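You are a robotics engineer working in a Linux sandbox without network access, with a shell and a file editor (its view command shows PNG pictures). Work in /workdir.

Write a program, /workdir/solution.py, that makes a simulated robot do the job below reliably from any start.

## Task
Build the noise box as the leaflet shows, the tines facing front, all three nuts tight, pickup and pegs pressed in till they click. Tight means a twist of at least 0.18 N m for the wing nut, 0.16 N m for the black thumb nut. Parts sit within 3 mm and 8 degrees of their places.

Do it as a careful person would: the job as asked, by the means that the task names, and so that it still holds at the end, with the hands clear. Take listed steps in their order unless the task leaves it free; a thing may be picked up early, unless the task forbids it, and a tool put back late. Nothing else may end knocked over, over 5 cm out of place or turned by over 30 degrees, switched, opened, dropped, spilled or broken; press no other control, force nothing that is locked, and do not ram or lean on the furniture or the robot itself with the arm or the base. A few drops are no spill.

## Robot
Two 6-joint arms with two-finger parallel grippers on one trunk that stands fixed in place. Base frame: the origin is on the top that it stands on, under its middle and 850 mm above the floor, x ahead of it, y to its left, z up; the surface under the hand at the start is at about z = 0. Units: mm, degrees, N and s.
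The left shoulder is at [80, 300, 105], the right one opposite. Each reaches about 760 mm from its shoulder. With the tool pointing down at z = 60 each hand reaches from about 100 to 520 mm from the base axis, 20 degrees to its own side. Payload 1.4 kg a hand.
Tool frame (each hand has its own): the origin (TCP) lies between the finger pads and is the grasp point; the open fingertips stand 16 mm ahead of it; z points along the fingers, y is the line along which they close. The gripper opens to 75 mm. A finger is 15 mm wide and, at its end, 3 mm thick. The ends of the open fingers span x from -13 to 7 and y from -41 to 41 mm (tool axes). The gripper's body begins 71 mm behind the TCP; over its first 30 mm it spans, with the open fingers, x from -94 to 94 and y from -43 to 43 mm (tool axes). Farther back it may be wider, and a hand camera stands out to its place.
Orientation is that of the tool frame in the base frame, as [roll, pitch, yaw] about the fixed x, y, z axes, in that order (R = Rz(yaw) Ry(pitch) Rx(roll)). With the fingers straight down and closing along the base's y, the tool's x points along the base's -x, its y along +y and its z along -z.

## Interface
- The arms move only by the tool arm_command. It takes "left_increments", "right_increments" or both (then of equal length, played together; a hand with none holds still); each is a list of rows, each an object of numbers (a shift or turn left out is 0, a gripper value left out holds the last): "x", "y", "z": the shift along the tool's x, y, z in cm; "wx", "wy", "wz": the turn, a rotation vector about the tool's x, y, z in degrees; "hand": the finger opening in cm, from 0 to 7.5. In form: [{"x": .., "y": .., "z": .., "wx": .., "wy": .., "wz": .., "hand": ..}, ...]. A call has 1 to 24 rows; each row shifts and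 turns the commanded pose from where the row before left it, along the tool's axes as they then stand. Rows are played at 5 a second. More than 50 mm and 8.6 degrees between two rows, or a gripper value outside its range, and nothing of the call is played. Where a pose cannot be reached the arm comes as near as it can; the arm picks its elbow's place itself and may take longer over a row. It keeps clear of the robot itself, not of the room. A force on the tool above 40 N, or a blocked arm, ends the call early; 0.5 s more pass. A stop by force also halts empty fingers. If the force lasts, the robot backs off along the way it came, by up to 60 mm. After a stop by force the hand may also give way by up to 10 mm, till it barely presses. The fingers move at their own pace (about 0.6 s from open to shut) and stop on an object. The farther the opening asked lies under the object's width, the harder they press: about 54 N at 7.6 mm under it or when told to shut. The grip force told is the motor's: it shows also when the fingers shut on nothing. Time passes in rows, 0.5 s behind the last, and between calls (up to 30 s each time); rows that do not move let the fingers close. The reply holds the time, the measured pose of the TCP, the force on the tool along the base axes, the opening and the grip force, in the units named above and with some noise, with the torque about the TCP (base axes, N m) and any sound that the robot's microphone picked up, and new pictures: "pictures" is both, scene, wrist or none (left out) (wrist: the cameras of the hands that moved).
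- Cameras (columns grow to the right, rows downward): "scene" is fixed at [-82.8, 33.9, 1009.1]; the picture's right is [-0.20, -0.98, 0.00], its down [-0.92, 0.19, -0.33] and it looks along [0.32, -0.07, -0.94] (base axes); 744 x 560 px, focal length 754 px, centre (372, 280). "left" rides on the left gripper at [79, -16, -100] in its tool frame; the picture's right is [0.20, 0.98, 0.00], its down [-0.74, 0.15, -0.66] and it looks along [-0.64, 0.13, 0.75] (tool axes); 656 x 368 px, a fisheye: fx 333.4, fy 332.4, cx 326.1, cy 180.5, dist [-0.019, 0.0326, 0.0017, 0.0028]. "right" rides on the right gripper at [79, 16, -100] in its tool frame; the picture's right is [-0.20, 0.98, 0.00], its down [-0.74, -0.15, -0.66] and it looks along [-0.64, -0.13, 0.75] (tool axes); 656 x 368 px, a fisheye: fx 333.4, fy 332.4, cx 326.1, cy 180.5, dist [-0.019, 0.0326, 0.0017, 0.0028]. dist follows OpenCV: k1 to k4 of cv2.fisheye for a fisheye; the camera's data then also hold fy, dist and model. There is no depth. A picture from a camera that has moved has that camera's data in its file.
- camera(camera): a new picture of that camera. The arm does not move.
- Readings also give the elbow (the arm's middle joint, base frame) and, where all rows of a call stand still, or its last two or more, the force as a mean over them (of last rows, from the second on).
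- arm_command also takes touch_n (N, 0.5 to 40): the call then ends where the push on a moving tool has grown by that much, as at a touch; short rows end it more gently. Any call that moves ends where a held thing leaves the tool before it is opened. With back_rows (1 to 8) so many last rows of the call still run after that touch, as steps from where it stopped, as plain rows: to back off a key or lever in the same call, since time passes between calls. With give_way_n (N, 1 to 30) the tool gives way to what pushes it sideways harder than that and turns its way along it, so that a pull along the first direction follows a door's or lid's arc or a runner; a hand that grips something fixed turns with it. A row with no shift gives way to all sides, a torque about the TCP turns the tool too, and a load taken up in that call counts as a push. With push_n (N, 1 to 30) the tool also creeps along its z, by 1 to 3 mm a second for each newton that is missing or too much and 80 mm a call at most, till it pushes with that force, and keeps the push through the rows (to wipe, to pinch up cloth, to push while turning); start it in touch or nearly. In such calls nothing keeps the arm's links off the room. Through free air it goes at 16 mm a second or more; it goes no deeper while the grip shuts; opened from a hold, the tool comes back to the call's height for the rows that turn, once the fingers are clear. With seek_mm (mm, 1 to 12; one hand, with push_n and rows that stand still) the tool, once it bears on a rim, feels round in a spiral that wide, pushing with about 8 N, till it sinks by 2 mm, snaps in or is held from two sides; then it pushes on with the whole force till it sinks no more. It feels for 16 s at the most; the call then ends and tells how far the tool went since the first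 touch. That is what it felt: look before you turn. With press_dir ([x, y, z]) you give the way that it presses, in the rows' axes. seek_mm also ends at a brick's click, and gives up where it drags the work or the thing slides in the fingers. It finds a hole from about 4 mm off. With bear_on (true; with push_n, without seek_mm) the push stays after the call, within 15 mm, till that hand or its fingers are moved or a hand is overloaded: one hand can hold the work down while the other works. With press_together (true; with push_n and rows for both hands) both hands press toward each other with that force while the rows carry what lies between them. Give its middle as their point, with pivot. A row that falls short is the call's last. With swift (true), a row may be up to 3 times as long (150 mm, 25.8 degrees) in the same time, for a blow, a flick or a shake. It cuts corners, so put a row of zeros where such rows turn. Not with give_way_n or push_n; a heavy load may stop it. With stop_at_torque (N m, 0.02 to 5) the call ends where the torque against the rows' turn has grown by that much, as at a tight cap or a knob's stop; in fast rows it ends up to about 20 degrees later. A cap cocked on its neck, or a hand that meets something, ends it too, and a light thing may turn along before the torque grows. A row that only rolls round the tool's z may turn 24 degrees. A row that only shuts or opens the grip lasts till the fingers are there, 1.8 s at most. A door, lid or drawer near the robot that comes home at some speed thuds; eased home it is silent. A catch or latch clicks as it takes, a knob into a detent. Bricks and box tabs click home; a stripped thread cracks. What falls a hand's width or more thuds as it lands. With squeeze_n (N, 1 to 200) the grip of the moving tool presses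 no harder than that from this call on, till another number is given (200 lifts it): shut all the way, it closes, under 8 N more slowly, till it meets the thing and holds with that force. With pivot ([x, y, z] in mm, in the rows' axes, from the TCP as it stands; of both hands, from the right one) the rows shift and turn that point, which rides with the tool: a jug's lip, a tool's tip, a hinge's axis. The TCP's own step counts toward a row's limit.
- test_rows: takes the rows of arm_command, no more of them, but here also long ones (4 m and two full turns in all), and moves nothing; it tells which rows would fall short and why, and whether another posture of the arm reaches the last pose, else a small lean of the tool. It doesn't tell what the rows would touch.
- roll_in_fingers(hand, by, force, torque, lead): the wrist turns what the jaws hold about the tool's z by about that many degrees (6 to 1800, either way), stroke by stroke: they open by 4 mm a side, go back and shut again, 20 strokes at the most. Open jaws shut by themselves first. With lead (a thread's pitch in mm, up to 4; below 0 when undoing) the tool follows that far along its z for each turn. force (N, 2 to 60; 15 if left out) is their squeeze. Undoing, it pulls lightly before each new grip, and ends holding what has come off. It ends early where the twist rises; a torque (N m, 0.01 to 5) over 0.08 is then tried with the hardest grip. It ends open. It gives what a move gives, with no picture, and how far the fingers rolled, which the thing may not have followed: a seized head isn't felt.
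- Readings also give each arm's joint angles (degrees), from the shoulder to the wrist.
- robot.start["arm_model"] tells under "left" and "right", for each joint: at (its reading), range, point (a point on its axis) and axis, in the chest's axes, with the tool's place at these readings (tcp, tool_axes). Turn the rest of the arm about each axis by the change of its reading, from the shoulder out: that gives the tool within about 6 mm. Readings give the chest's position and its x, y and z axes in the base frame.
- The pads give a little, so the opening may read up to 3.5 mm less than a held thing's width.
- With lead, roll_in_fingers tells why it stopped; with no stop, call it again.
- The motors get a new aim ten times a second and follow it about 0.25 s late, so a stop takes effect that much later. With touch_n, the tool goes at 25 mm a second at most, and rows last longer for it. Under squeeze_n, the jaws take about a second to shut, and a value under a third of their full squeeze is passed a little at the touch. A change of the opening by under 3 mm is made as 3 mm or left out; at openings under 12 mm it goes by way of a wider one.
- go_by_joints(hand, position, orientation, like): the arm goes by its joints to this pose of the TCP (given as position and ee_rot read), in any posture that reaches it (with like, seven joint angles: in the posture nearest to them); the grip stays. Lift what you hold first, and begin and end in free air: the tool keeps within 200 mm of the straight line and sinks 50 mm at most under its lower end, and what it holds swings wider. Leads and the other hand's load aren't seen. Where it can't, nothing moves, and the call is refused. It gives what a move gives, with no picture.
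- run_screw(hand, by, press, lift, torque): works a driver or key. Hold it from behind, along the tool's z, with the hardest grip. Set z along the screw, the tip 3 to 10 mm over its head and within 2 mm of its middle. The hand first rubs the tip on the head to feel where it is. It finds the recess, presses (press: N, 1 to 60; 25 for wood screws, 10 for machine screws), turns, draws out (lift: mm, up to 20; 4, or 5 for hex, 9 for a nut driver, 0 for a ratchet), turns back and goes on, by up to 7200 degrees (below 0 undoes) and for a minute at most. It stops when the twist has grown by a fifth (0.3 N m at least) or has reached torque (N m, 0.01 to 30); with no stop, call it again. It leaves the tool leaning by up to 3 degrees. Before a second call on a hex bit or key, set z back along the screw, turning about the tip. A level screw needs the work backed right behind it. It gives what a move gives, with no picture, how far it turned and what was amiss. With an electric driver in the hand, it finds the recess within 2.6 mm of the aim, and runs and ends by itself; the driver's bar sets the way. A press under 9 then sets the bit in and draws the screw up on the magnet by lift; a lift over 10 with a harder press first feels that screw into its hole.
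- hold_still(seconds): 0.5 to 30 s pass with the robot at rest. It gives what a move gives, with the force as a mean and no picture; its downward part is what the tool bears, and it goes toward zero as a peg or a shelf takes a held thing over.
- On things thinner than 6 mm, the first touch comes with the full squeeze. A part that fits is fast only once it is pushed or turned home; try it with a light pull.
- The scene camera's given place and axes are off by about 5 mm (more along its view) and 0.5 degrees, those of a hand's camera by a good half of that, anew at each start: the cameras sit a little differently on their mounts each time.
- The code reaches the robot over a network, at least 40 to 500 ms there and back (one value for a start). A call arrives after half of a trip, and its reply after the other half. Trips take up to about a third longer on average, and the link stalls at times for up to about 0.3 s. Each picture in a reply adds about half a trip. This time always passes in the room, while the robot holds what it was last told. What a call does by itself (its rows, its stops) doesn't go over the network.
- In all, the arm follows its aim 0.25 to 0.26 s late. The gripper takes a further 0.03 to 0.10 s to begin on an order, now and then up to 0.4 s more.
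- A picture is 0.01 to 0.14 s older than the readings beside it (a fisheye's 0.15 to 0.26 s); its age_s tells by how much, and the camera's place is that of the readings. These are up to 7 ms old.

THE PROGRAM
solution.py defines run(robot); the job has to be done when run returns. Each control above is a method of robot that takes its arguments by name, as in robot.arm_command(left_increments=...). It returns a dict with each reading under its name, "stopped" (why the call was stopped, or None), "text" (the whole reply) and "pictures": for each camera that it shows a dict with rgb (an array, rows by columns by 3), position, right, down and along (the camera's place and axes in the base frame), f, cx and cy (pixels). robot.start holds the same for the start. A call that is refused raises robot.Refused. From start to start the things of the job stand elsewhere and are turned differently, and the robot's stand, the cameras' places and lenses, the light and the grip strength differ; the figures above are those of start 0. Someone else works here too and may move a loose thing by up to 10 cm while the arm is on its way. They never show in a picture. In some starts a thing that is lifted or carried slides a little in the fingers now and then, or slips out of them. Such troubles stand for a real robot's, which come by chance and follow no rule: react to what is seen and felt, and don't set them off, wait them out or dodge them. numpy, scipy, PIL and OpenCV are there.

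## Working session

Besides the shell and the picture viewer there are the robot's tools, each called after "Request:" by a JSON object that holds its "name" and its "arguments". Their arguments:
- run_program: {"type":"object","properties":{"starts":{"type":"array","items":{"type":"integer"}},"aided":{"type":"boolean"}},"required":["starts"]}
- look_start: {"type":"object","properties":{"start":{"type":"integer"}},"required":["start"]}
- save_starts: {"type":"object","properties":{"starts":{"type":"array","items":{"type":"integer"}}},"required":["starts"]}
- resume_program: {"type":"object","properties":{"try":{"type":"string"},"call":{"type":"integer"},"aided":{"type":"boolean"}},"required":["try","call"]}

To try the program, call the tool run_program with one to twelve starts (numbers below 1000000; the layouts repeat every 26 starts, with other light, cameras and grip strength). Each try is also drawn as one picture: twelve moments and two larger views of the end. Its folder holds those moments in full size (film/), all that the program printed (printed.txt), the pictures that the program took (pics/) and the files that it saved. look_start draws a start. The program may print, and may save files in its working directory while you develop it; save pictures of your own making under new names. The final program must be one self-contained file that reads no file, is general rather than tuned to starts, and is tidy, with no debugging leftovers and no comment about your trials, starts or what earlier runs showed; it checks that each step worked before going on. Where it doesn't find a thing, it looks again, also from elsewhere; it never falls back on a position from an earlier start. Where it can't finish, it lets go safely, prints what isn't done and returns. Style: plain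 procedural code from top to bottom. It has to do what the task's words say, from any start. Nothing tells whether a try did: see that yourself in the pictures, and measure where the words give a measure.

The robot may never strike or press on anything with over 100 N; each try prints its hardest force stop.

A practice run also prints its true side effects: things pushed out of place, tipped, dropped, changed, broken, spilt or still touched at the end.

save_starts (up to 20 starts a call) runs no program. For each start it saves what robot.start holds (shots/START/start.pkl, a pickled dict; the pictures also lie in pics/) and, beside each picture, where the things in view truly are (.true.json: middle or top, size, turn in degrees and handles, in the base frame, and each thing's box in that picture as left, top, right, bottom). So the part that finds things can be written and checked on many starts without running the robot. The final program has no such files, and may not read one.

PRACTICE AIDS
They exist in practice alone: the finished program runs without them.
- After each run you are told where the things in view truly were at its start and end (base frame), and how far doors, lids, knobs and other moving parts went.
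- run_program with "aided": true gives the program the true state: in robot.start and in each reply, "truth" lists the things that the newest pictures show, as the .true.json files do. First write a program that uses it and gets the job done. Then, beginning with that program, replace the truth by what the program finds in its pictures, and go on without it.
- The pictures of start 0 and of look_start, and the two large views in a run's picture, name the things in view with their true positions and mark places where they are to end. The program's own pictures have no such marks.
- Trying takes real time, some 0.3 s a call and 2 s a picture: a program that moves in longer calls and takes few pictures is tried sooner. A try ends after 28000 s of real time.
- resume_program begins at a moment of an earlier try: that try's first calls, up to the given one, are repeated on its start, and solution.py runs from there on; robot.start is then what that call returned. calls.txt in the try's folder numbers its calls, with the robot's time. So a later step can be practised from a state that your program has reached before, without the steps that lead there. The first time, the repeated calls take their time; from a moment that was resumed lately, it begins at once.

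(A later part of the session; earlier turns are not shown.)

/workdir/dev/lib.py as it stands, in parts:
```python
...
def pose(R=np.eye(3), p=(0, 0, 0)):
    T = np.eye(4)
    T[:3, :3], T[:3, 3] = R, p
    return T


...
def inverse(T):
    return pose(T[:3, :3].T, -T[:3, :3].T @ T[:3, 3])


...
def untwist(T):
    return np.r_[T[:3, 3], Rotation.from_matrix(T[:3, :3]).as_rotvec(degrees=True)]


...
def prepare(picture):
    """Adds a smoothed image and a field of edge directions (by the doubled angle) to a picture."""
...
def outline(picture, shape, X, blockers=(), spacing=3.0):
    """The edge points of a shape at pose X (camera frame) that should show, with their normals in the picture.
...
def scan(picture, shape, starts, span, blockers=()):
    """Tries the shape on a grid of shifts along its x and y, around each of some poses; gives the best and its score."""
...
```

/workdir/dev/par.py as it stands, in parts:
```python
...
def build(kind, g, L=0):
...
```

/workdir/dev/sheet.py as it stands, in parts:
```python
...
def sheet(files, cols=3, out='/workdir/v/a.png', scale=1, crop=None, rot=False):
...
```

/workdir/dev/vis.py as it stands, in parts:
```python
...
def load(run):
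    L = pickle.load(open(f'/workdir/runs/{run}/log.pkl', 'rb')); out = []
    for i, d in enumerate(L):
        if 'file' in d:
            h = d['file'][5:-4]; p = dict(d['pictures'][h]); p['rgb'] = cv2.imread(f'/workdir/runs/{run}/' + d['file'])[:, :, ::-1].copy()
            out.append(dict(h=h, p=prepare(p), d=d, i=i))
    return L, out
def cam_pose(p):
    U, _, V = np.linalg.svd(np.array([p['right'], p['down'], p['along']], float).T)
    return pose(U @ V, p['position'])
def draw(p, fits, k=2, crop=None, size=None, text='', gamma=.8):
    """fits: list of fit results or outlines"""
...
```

View /workdir/v/a.png

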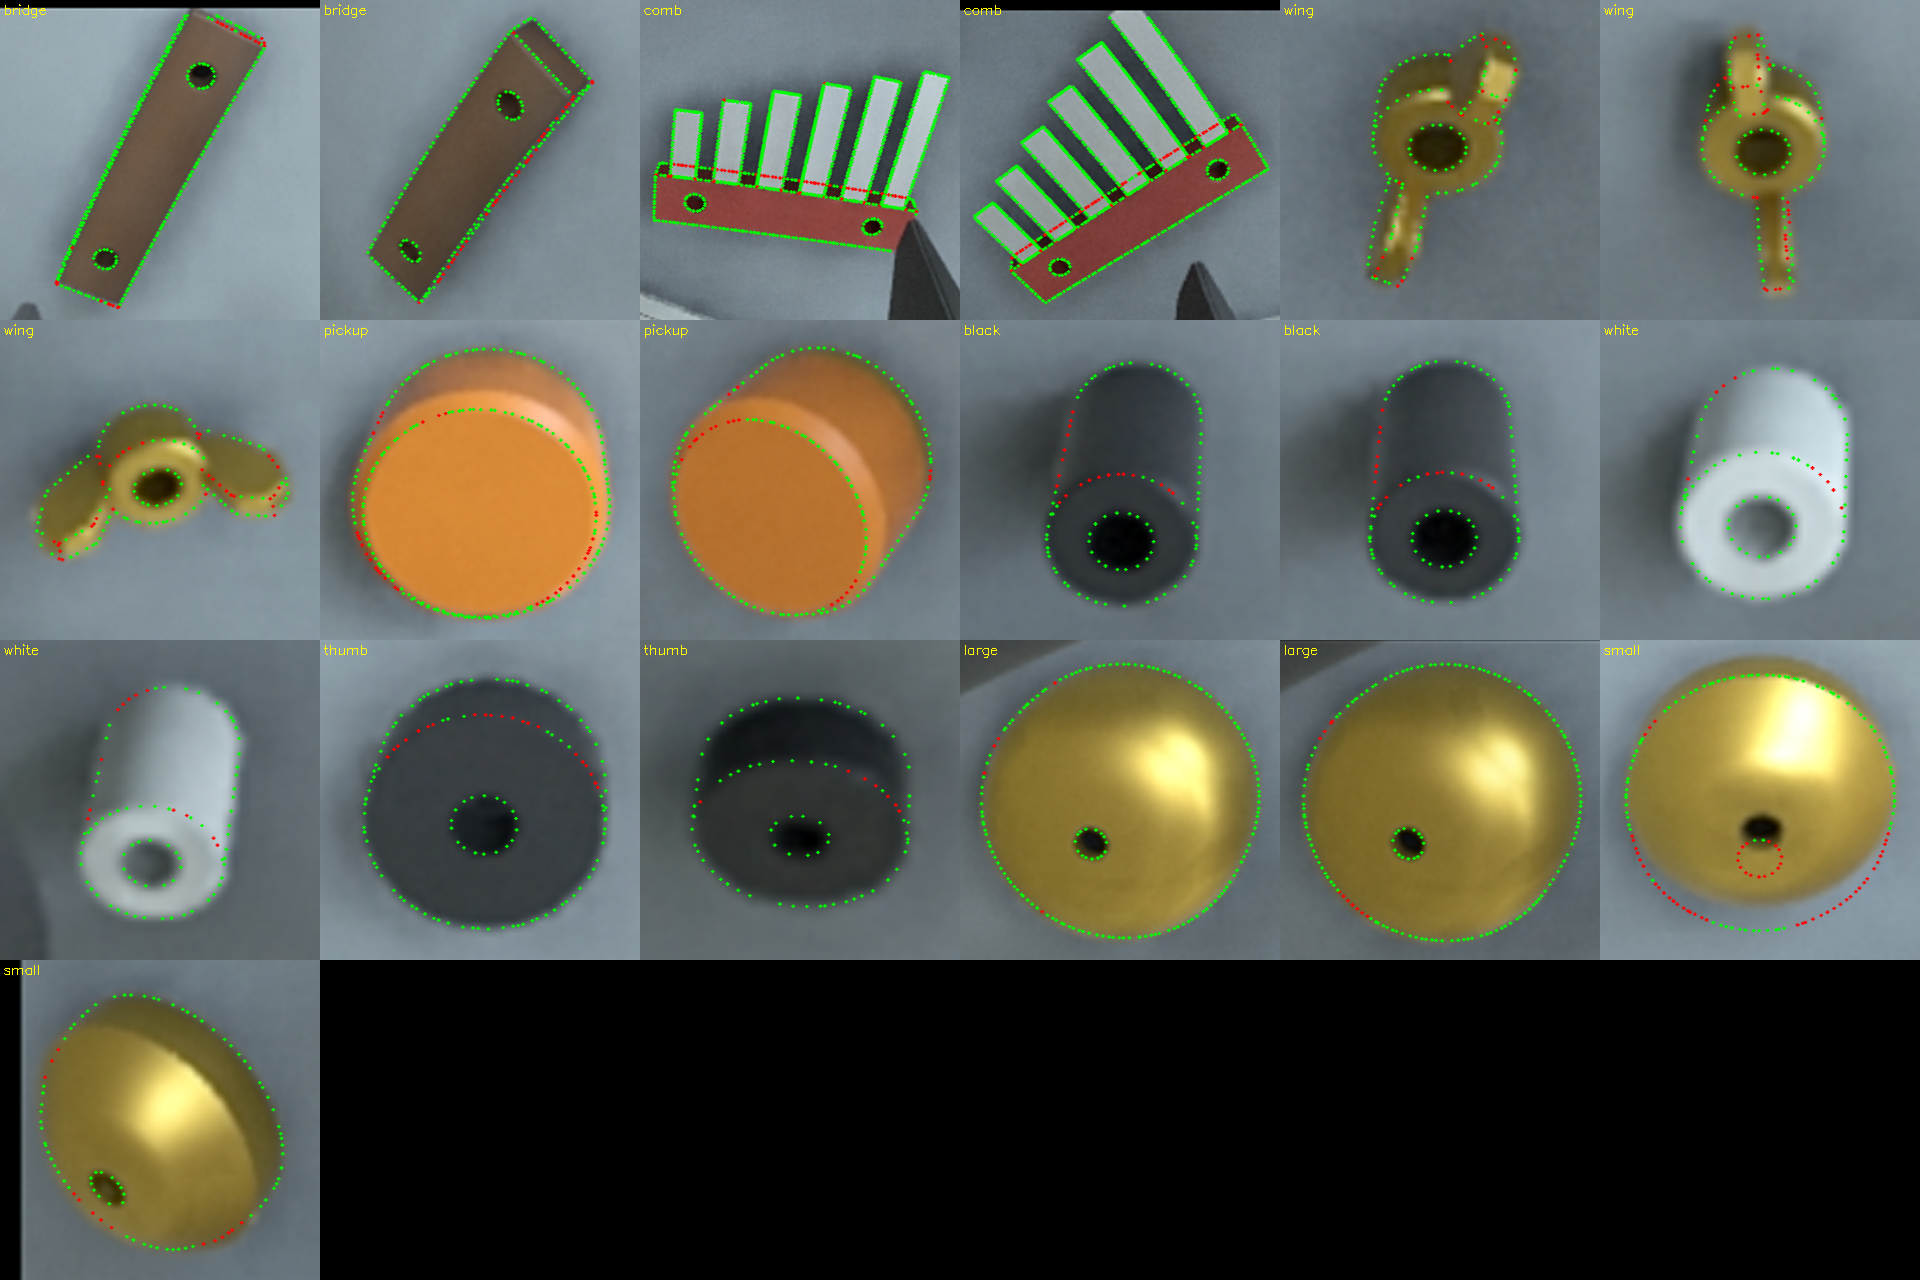

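```bash
cd /workdir/dev; cat > f7.py <<'EOF'
from f6 import *
import time
groups = []; ims = []
for s in (0, 3, 9, 10, 22, 4, 2, 19):
    d = pickle.load(open(f'../shots/{s}/start.pkl', 'rb')); p = prepare(d['pictures']['scene']); C = inverse(cam_pose(p)); best = (-1,)
    for a in (48, 52, 56, 60, 64, 68):
        S = build('leaflet', dict(PAR['leaflet'], a=a))
        X, sc = scan(p, S, [C @ pose(rz(-90 + t), (x, y, 0)) for t in (-3, 0, 3) for x in (450, 520) for y in (-70, 0, 70)], 40)
        if sc > best[0]: best = (sc, a, X)
    print(s, best[:2], untwist(inverse(C) @ best[2]))
    groups.append(dict(X0=inverse(C) @ best[2], spread=(10, 10, 6, .5, .5, 3), views=[dict(p=p, C=C)]))
    S = build('leaflet', dict(PAR['leaflet'], a=best[1])); ims.append(draw(p, [outline(p, S, best[2])], .66))
sheet(ims, 4)
EOF
python3 f7.py
```

```text
0 (np.float64(0.7756627690169609), 60) [453.33  26.67   0.     0.     0.   -90.  ]
3 (np.float64(0.655267125902928), 60) [470.   -46.67   0.     0.     0.   -90.  ]
9 (np.float64(0.5008047078400613), 56) [440.    -3.33   0.     0.     0.   -90.  ]
10 (np.float64(0.5195388721921741), 60) [476.67 -46.67   0.    -0.     0.   -90.  ]
22 (np.float64(0.6420308419900637), 60) [463.33  -0.     0.     0.     0.   -90.  ]
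4 (np.float64(0.41956887440912766), 60) [ 480. -110.    0.    0.    0.  -90.]
2 (np.float64(0.19995101990443426), 56) [554.05 -73.78  -0.     0.     0.   -90.  ]
19 (np.float64(0.5119989992054345), 60) [517.89 -23.48   0.     0.     0.   -87.  ]
```

View /workdir/v/a.png

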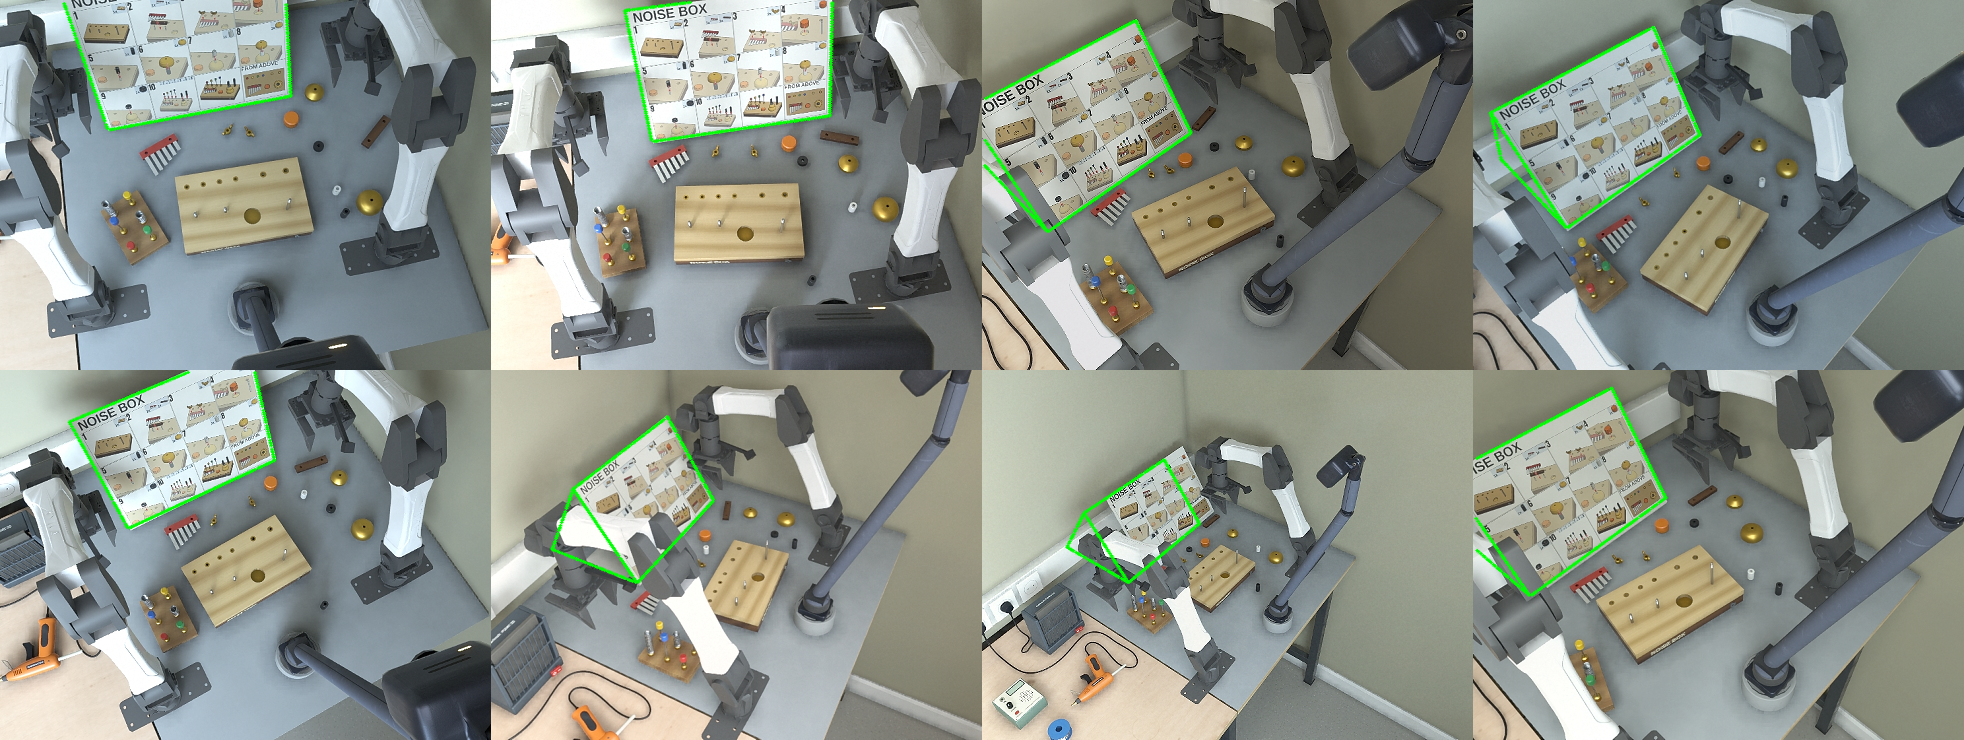

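```bash
cd /workdir; ls; ls src dev runs; wc -l src/*.py dev/*.py; cat src/a_geometry.py src/b_shapes.py
```

```text
dev
pics
runs
shots
solution.py
src
start0
v
dev:
E.pkl
__pycache__
allF.pkl
base.py
build.py
cam.py
exp1.py
f1.py
f2.py
f3.py
f4.py
f5.py
f6.py
f7.py
fit0.py
g.pkl
g1.pkl
g1.py
g2.py
g3.py
k1.py
k2.py
kin.py
lib.py
par.py
r1.py
rec.py
sheet.py
t1.py
t10.py
t2.py
t3.py
t4.py
t5.py
t6.py
t7.py
t8.py
t9.py
views.pkl
vis.py
z1.py
z2.py

runs:
003_start9
004_start0
005_start0
006_start0
007_start0
007_start11
007_start5
007_start7
008_start5
009_start5
010_start5
011_start12
011_start2
011_start7
012_start5
012_start7

src:
a_geometry.py
b_shapes.py
d_vision.py
e_belief.py
f_motion.py
   166 src/a_geometry.py
    45 src/b_shapes.py
   122 src/d_vision.py
   116 src/e_belief.py
   128 src/f_motion.py
    72 dev/base.py
     3 dev/build.py
    29 dev/cam.py
    42 dev/exp1.py
    11 dev/f1.py
    11 dev/f2.py
    11 dev/f3.py
    20 dev/f4.py
     9 dev/f5.py
    31 dev/f6.py
    13 dev/f7.py
    91 dev/fit0.py
    23 dev/g1.py
    28 dev/g2.py
    22 dev/g3.py
    15 dev/k1.py
    17 dev/k2.py
    51 dev/kin.py
   577 dev/lib.py
    56 dev/par.py
    11 dev/r1.py
    44 dev/rec.py
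    16 dev/sheet.py
    13 dev/t1.py
    13 dev/t10.py
    24 dev/t2.py
    34 dev/t3.py
    34 dev/t4.py
     8 dev/t5.py
    22 dev/t6.py
    19 dev/t7.py
    20 dev/t8.py
    24 dev/t9.py
    70 dev/vis.py
    11 dev/z1.py
    11 dev/z2.py
  2083 total
"""Builds the noise box with two soft arms, guided by the cameras on the hands.

Lengths are in mm and angles in degrees. A pose is a 4 x 4 matrix. "Read" poses are those that the motors report;
all other poses are true ones, from a model of the arms that is corrected with every picture.
"""
import itertools

import cv2
import numpy as np
from scipy.linalg import block_diag
from scipy.spatial import ConvexHull
from scipy.spatial.transform import Rotation

# ---------------------------------------------------------------- poses

def rx(a):
    c, s = np.cos(np.radians(a)), np.sin(np.radians(a))
    return np.array([[1, 0, 0], [0, c, -s], [0, s, c]])


def ry(a):
    c, s = np.cos(np.radians(a)), np.sin(np.radians(a))
    return np.array([[c, 0, s], [0, 1, 0], [-s, 0, c]])


def rz(a):
    c, s = np.cos(np.radians(a)), np.sin(np.radians(a))
    return np.array([[c, -s, 0], [s, c, 0], [0, 0, 1]])


def pose(R=np.eye(3), p=(0, 0, 0)):
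    T = np.eye(4)
    T[:3, :3], T[:3, 3] = R, p
    return T


def shift(x, y, z):
    return pose(p=(x, y, z))


def inverse(T):
    return pose(T[:3, :3].T, -T[:3, :3].T @ T[:3, 3])


def place(T, points):
    return np.asarray(points) @ T[:3, :3].T + T[:3, 3]


def twist(v):
    """The pose of a shift v[:3] and a rotation vector v[3:]."""
    return pose(cv2.Rodrigues(np.radians(v[3:6]))[0], v[:3])


def untwist(T):
    return np.r_[T[:3, 3], Rotation.from_matrix(T[:3, :3]).as_rotvec(degrees=True)]


def gap(A, B):
    """The shift and turn from pose A to pose B, along the base axes."""
    return untwist(pose(B[:3, :3] @ A[:3, :3].T, B[:3, 3] - A[:3, 3]))


def yaw_of(T):
    return np.degrees(np.arctan2(T[1, 0], T[0, 0]))


def wrap(angle, period=360):
    return (angle + period / 2) % period - period / 2


def length(v):
    return np.linalg.norm(v, axis=-1)


# ---------------------------------------------------------------- arm kinematics

SIDE = {'left': 1.0, 'right': -1.0}
JOINT_LOW = np.array([-148.0, -88, 2, -88, 2, -118])
JOINT_HIGH = np.array([173.0, 118, 175, 88, 178, 118])
JOINT_AXIS = (2, 1, 1, 1, 0, 2)
LINK_MASSES = ((1, 1.3, (0, 0, 132)), (2, 1.0, (122, 0, 50)), (3, 0.45, (10, 0, -50)), (4, 0.4, (0, 0, -15)),
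               (5, 0.7, (-10, 0, -90)))


def link_poses(hand, q):
    """The poses of the six links and of the tool."""
    s = SIDE[hand]
    steps = (pose(rz(-s * q[0]), (60, 300 * s, 0)), pose(ry(q[1]), (20, 0, 105)), pose(ry(q[2] - 90), (0, 0, 264)),
             pose(ry(q[3] - 90), (245, 0, 60)), pose(rx(s * (q[4] - 90)), (0, 0, -74)), pose(rz(s * q[5])),
             pose(ry(180), (-44, 0, -166.2)))
    return np.array(list(itertools.accumulate(steps, np.matmul)))


def joint_axes(hand, links):
    s = SIDE[hand]
    return links[range(6), :3, JOINT_AXIS] * np.array([-s, 1, 1, 1, s, s])[:, None]


def jacobian(hand, links, point):
    """How a point that rides on the tool shifts, and the tool turns, for a degree of each joint."""
    axes = joint_axes(hand, links)
    return np.hstack([np.radians(np.cross(axes, point - links[:6, :3, 3])), axes]).T


def gravity_torques(hand, q):
    links = link_poses(hand, q)
    axes, torques = joint_axes(hand, links), np.zeros(6)
    for link, mass, centre in LINK_MASSES:
        arm = place(links[link], centre) - links[:link + 1, :3, 3]
        torques[:link + 1] += (axes[:link + 1, 1] * arm[:, 0] - axes[:link + 1, 0] * arm[:, 1]) * mass * 0.00981
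    return torques


def solve_joints(hand, T):
    """The joint angles at which the tool is read at T, elbow up; None beyond the arm's length."""
    s = SIDE[hand]
    wrist = T @ inverse(pose(ry(180), (-44, 0, -166.2)))
    x, y, z = wrist[:3, 3] - (60, 300 * s, 105)
    azimuth = np.degrees(np.arctan2(y, x))
    pitch, lean, roll = Rotation.from_matrix(rz(-azimuth) @ wrist[:3, :3]).as_euler('YXZ', degrees=True)
    out, up = np.hypot(x, y) - 20 + 74 * np.sin(np.radians(pitch)), z + 74 * np.cos(np.radians(pitch))
    span, forearm = np.hypot(out, up), np.hypot(245, 60)
    if not 60 < span < 264 + forearm - 4:
        return None
    shoulder = np.arctan2(out, up) - np.arccos((264 ** 2 + span ** 2 - forearm ** 2) / (2 * 264 * span))
    slope = np.degrees(np.arctan2(60, 245) - np.arctan2(up - 264 * np.cos(shoulder), out - 264 * np.sin(shoulder)))
    shoulder = np.degrees(shoulder)
    return np.array([-s * azimuth, shoulder, slope - shoulder + 90, pitch - slope + 90, 90 + s * lean, s * roll])


# ---------------------------------------------------------------- cameras

def project(picture, points):
    """The pixels of points in the camera's frame."""
    x, y, z = np.moveaxis(points, -1, 0)
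    if 'dist' in picture:
        r = np.hypot(x, y) + 1e-6
        angle, k = np.arctan2(r, z), picture['dist']
        a2 = np.minimum(angle * angle, 2.5)
        scale = angle * (1 + a2 * (k[0] + a2 * (k[1] + a2 * (k[2] + a2 * k[3])))) / r
    else:
        scale = 1 / np.maximum(z, 1e-3)
    return np.stack([picture['cx'] + picture['f'] * scale * x,
                     picture['cy'] + picture.get('fy', picture['f']) * scale * y], -1)


def rays(picture, pixels):
    """The directions of pixels in the camera's frame."""
    x = (pixels[..., 0] - picture['cx']) / picture['f']
    y = (pixels[..., 1] - picture['cy']) / picture.get('fy', picture['f'])
    r = np.hypot(x, y) + 1e-9
    angle = np.arctan(r)
    if 'dist' in picture:
        k = picture['dist']
        for _ in range(8):
            a2 = angle * angle
            angle = r / (1 + a2 * (k[0] + a2 * (k[1] + a2 * (k[2] + a2 * k[3]))))
    return np.stack([np.sin(angle) * x / r, np.sin(angle) * y / r, np.cos(angle)], -1)


def sample(image, pixels):
    """The image's values at an array of pixels (two axes of them); zero outside."""
    pixels = pixels.astype(np.float32)
    return cv2.remap(image, pixels[..., 0], pixels[..., 1], cv2.INTER_LINEAR)


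# ---------------------------------------------------------------- shapes

def block(x0, x1, y0, y1, z0, z1):
    return np.array(list(itertools.product((x0, x1), (y0, y1), (z0, z1))), float)


def ring(x, y, z, radius, count=24):
    a = np.arange(count) * 2 * np.pi / count
    return np.stack([x + radius * np.cos(a), y + radius * np.sin(a), np.full(count, float(z))], 1)


def turned(profile, x=0, y=0, count=24):
    """The corners of a turned body, from the (radius, height) pairs of its profile."""
    return np.vstack([ring(x, y, z, radius, count) for radius, z in profile])


def circle(x, y, z, radius):
    return ring(x, y, z, radius, 48)[np.arange(49) % 48]


def make_shape(solids, lines=(), facing=(0, 0, 1), step=0.5):
    """A thing made of convex solids, with lines drawn on faces that look one way, and points along all its edges."""
    planes, edges = [], []
    for corners in solids:
        hull = ConvexHull(corners)
        faces = hull.equations
        planes.append(faces[np.unique(faces.round(4), axis=0, return_index=True)[1]])
        for i, k in itertools.product(range(len(faces)), range(3)):
            j = hull.neighbors[i, k]
            bend = faces[i, :3] @ faces[j, :3]
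            if j > i and bend < 0.9999:
                edges.append(np.r_[corners[np.delete(hull.simplices[i], k)].ravel(), faces[i, :3], faces[j, :3],
                                   bend < 0.6])
    for line in lines:
        edges += [np.r_[a, b, facing, facing, 1] for a, b in zip(line, line[1:])]
    edges = np.array(edges)
    span = edges[:, 3:6] - edges[:, :3]
    counts = np.ceil(length(span) / step).astype(int)
    which = np.repeat(np.arange(len(edges)), counts)
    fraction = np.concatenate([(np.arange(n) + 0.5) / n for n in counts])
    return {'solids': solids, 'planes': planes, 'points': edges[which, :3] + fraction[:, None] * span[which],
            'steps': (span / counts[:, None])[which], 'face_a': edges[which, 6:9], 'face_b': edges[which, 9:12],
            'crease': edges[which, 12] > 0, 'rank': np.arange(len(which)) * 0.618034 % 1}
```

```bash
cd /workdir; cat src/d_vision.py src/e_belief.py
```

```text
# ---------------------------------------------------------------- fitting shapes to pictures

def prepare(picture):
    """Adds a smoothed image and a field of edge directions (by the doubled angle) to a picture."""
    picture = dict(picture)
    image = cv2.GaussianBlur(np.asarray(picture['rgb'], np.float32), (0, 0), 0.6)
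    gx, gy = cv2.Sobel(image, -1, 1, 0, scale=0.125), cv2.Sobel(image, -1, 0, 1, scale=0.125)
    xx, yy, xy = (gx * gx).sum(-1), (gy * gy).sum(-1), (gx * gy).sum(-1)
    power = np.sqrt(xx + yy + 1e-3)
    field = np.dstack([xx - yy, 2 * xy]) / (power * (power + 5))[..., None]
    picture.update(image=image, field=field)
    return picture


def hidden(solids, eye, points, grow):
    """Which points lie behind one of the solids (each given by its planes), as seen from the eye."""
    behind = np.zeros(len(points), bool)
    for planes in solids:
        start = planes[:, :3] @ eye + planes[:, 3] - grow
        change = (points - eye) @ planes[:, :3].T
        crossing = -start / np.where(np.abs(change) < 1e-9, 1e-9, change)
        enter = np.where(change < 0, crossing, 0).max(1)
        leave = np.where(change >= 0, crossing, 1).min(1)
        behind |= np.maximum(enter, 0) < np.minimum(leave, 1)
    return behind


def outline(picture, shape, X, blockers=(), spacing=3.0):
    """The edge points of a shape at pose X (camera frame) that should show, with their normals in the picture.

    Blockers are (shape, pose) pairs that may stand in the way. The normals of the rim point outward."""
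    eye = inverse(X)[:3, 3]
    sight = eye - shape['points']
    front_a, front_b = (shape['face_a'] * sight).sum(1) > 0, (shape['face_b'] * sight).sum(1) > 0
    seen = length(np.cross(shape['steps'], sight)) / length(sight) ** 2 * picture['f']
    k = np.flatnonzero(((front_a != front_b) | (front_a & shape['crease'])) & (shape['rank'] < seen / spacing))
    pixels = project(picture, place(X, shape['points'][k]))
    k = k[((pixels > 3) & (pixels < np.array(picture['image'].shape[1::-1]) - 4)).all(1)]
    k = k[~hidden(shape['planes'], eye, shape['points'][k], -0.08)]
    for other, Y in blockers:
        k = k[~hidden(other['planes'], inverse(Y)[:3, 3], place(inverse(Y) @ X, shape['points'][k]), 1.0)]
    points, steps = shape['points'][k], shape['steps'][k]
    outward = np.cross(steps, sight[k])
    outward *= np.where((outward * (shape['face_a'][k] + shape['face_b'][k])).sum(1) < 0, -1, 1)[:, None]
    pixels = project(picture, place(X, points))
    along = project(picture, place(X, points + 0.1 * steps)) - pixels
    normals = along[:, ::-1] * (1, -1) / (length(along)[:, None] + 1e-12)
    aside = project(picture, place(X, points + 0.1 * outward / length(outward)[:, None])) - pixels
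    normals *= np.where((normals * aside).sum(1) < 0, -1, 1)[:, None]
    return {'points': points, 'pixels': pixels, 'normals': normals, 'rim': front_a[k] != front_b[k]}


def agreement(field, pixels, normals):
    """How well the picture's edges at these pixels run across these normals, from -1 to 1."""
    found = sample(field, pixels)
    x, y = normals[..., 0], normals[..., 1]
    return found[..., 0] * (x * x - y * y) + found[..., 1] * 2 * x * y


def scan(picture, shape, starts, span, blockers=()):
    """Tries the shape on a grid of shifts along its x and y, around each of some poses; gives the best and its score."""
    scale = picture['f'] / length(starts[0][:3, 3])
    step = max(1.5 / scale, span / 12)
    field = cv2.GaussianBlur(picture['field'], (0, 0), 0.4 * step * scale)
    steps = np.arange(-int(span / step), int(span / step) + 1) * step
    grid = np.array(list(itertools.product(steps, steps, [0])))
    best, best_pose = -1.0, starts[0]
    for X in starts:
        edge = outline(picture, shape, X, blockers)
        if len(edge['points']) < 8:
            continue
        keep = slice(None, None, 1 + len(edge['points']) // 200)
        points = place(X, edge['points'][None, keep] + grid[:, None]).astype(np.float32)
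        scores = agreement(field, project(picture, points), edge['normals'][None, keep]).mean(1)
        if scores.max() > best:
            best, best_pose = scores.max(), X @ shift(*grid[scores.argmax()])
    return best_pose, best


def nearest_edges(picture, pixels, normals, reach):
    """For each point, how far along its normal the likeliest edge lies, and how clear that edge is."""
    offsets = np.arange(-reach - 1.5, reach + 1.6, 0.5)
    line = pixels[:, None] + offsets[:, None] * normals[:, None]
    aside = (normals[:, ::-1] * (1, -1))[:, None]
    profile = sum(sample(picture['image'], line + k * aside) for k in (-1, 0, 1)) / 3
    slope = length(profile[:, 4:] - profile[:, :-4])
    before, middle, after = slope[:, :-2], slope[:, 1:-1], slope[:, 2:]
    clear = middle / (middle + 12) * (agreement(picture['field'], line[:, 3:-3], normals[:, None]) > 0.1)
    clear *= (middle >= before) & (middle > after)
    rows = np.arange(len(pixels))
    k = (clear * np.exp(-0.7 * (offsets[3:-3] / reach) ** 2)).argmax(1)
    a, b, c = before[rows, k], middle[rows, k], after[rows, k]
    return offsets[3:-3][k] + 0.25 * np.clip((a - c) / np.minimum(a - 2 * b + c, -1e-3), -2, 2), clear[rows, k]


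def fit(picture, shape, X, doubt, blockers=(), reaches=(6, 4, 2.5, 2)):
    """Moves a shape onto the picture's edges, as far as the covariance of its pose (in its own frame) allows.

    Gives the pose, what the picture alone tells about it (an information matrix), and the share of its edges found."""
    prior = np.linalg.inv(block_diag(doubt, 0.25 ** 2))
    v, start = np.zeros(7), X
    for reach in reaches:
        edge = outline(picture, shape, X, blockers)
        points, pixels, normals = edge['points'], edge['pixels'], edge['normals']
        if len(points) < 12:
            return {'pose': X, 'information': np.zeros((6, 6)), 'share': 0.0, 'count': 0, 'edge': edge}
        offsets, clear = nearest_edges(picture, pixels, normals, reach)
        push = np.stack([((project(picture, place(X, points + 0.01 * e)) - pixels) * normals).sum(1) / 0.01
                         for e in np.eye(3)], 1)
        J = np.c_[push, np.radians(np.cross(points, push)), edge['rim']]
        offsets += J[:, :6] @ v[:6]
        for width in np.maximum(reach / np.array([1.5, 2.5, 4]), 0.6):
            weights = (clear > 0.3) * clear / (1 + ((offsets - J @ v) / width) ** 2) ** 2 / width ** 2
            information = J.T @ (J * weights[:, None])
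            v = np.linalg.solve(information + prior, J.T @ (weights * offsets))
        X = start @ twist(v)
    found = (clear > 0.3) & (np.abs(offsets - J @ v) < 1)
    information = information[:6, :6] - np.outer(information[6, :6], information[6, :6]) / (information + prior)[6, 6]
    return {'pose': X, 'information': information, 'share': found.mean(), 'count': found.sum(), 'edge': edge,
            'residual': np.where(clear > 0.3, offsets - J @ v, 9), 'grow': v[6], 'offsets': offsets - J[:, :6] @ v[:6]}


# ---------------------------------------------------------------- where the hands truly are

# The belief is a Kalman filter. For each arm it holds the joints' offsets, their give under gravity, the camera's
# seat, the lean of the arm's base and a passing error of each joint; then x, y and yaw of the box and of one part.
ARM_MEAN = np.r_[np.zeros(6), 0.07, 0.07, 1.0, 1.0, np.zeros(14)]
PASSING = np.array([0.06, 0.05, 0.06, 0.08, 0.08, 0.08])
ARM_SPREAD = np.r_[np.full(6, 2.0), 0.1, 0.1, 1.0, 1.0, 2.5, 2.5, 5, 0.35, 0.35, 0.35, 0.5, 0.5, PASSING]
SLOT = {'left': np.arange(24), 'right': np.arange(24, 48), 'box': np.arange(48, 51), 'part': np.arange(51, 54)}
BACKLASH = np.array([0.14, 0, 0, 0.03, 0.04, 0.02])

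belief = {}
arms = {}
session = {}


def true_tool(hand, q=None, mean=None):
    """The tool's true pose at the joint readings q (by default the present ones)."""
    x = (belief['mean'] if mean is None else mean)[SLOT[hand]]
    q = arms[hand]['q'] if q is None else q
    give = np.r_[0, x[6:10], 0] * gravity_torques(hand, q)
    base = shift(60, 300 * SIDE[hand], 0)
    lean = base @ pose(rx(x[16]) @ ry(x[17])) @ inverse(base)
    return lean @ link_poses(hand, q + x[:6] + give + x[18:24] + arms[hand]['slack'])[-1]


def camera_seat(hand, mean=None):
    return arms[hand]['seat'] @ twist((belief['mean'] if mean is None else mean)[SLOT[hand]][10:16])


def true_camera(hand, mean=None):
    return true_tool(hand, None, mean) @ camera_seat(hand, mean)


def landmark(slot, mean=None):
    x, y, yaw = (belief['mean'] if mean is None else mean)[SLOT[slot]]
    return pose(rz(yaw), (x, y, belief['height'][slot]))


def set_landmark(slot, T, spread):
    """Starts a landmark afresh at pose T."""
    k = SLOT[slot]
    belief['mean'][k], belief['height'][slot] = (T[0, 3], T[1, 3], yaw_of(T)), T[2, 3]
    belief['cov'][k, :], belief['cov'][:, k] = 0, 0
    belief['cov'][k, k] = np.square(spread)


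def slopes(predict, mean, indices):
    """A predicted pose, and how it changes (in its own frame) with the belief."""
    X, H = predict(mean), np.zeros((6, len(mean)))
    for k in indices:
        H[:, k] = untwist(inverse(X) @ predict(mean + 0.01 * (np.arange(len(mean)) == k))) / 0.01
    return X, H


def learn(predict, indices, found):
    """Corrects the belief with a pose that was found in a picture."""
    prior, mean = np.linalg.inv(belief['cov']), belief['mean']
    for _ in range(3):
        X, H = slopes(predict, mean, indices)
        pull = H.T @ found['information']
        cov = np.linalg.inv(prior + pull @ H)
        mean = mean + cov @ (pull @ untwist(inverse(X) @ found['pose']) + prior @ (belief['mean'] - mean))
    belief.update(mean=mean, cov=(cov + cov.T) / 2)


def joints_for(hand, T):
    """The joint readings at which the tool truly stands at T; None where the arm does not get there."""
    aim = T
    for _ in range(3):
        q = solve_joints(hand, aim)
        if q is None:
            return None
        aim = aim @ inverse(true_tool(hand, q)) @ T
    return q if (q > JOINT_LOW + 3).all() and (q < JOINT_HIGH - 3).all() else None


def read_joints(hand, reply):
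    T = pose(Rotation.from_euler('xyz', reply[hand + '_ee_rot'], degrees=True).as_matrix(), reply[hand + '_position'])
    q = np.array(reply[hand + '_joint angles'], float)[[0, 1, 3, 4, 5, 6]]
    links = link_poses(hand, q)
    weights = np.repeat([0.3, 0.9], 3)
    J = jacobian(hand, links, links[6, :3, 3]) * weights[:, None]
    return q + np.linalg.solve(J.T @ J + np.eye(6), J.T @ (gap(links[6], T) * weights)), T


def note(reply):
    """Takes over the readings of a reply."""
    for hand, arm in arms.items():
        q = read_joints(hand, reply)[0]
        moved = q - arm['q']
        arm.update(q=q, opening=reply[hand + '_opening'], slack=np.clip(arm['slack'] - moved, -BACKLASH, BACKLASH))
        keep, k = np.exp(-length(moved) / 20), SLOT[hand][18:]
        belief['mean'][k] *= keep
        belief['cov'][k, :] *= keep
        belief['cov'][:, k] *= keep
        belief['cov'][k, k] += (1 - keep ** 2) * PASSING ** 2
    session['reply'] = reply
    return reply


def given_pose(picture):
    U, _, V = np.linalg.svd(np.array([picture['right'], picture['down'], picture['along']], float).T)
    return pose(U @ V, picture['position'])


def begin(robot):
    session.update(robot=robot)
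    belief.update(mean=np.r_[ARM_MEAN, ARM_MEAN, np.zeros(6)], height={'box': 0.0, 'part': 0.0},
                  cov=np.diag(np.r_[ARM_SPREAD, ARM_SPREAD, np.ones(6)] ** 2))
    for hand in SIDE:
        q, T = read_joints(hand, robot.start)
        arms[hand] = {'q': q, 'aim': q, 'slack': np.zeros(6), 'stick': np.zeros((2, 6)), 'load': None,
                      'seat': inverse(T) @ given_pose(robot.start['pictures'][hand])}
    note(robot.start)
```

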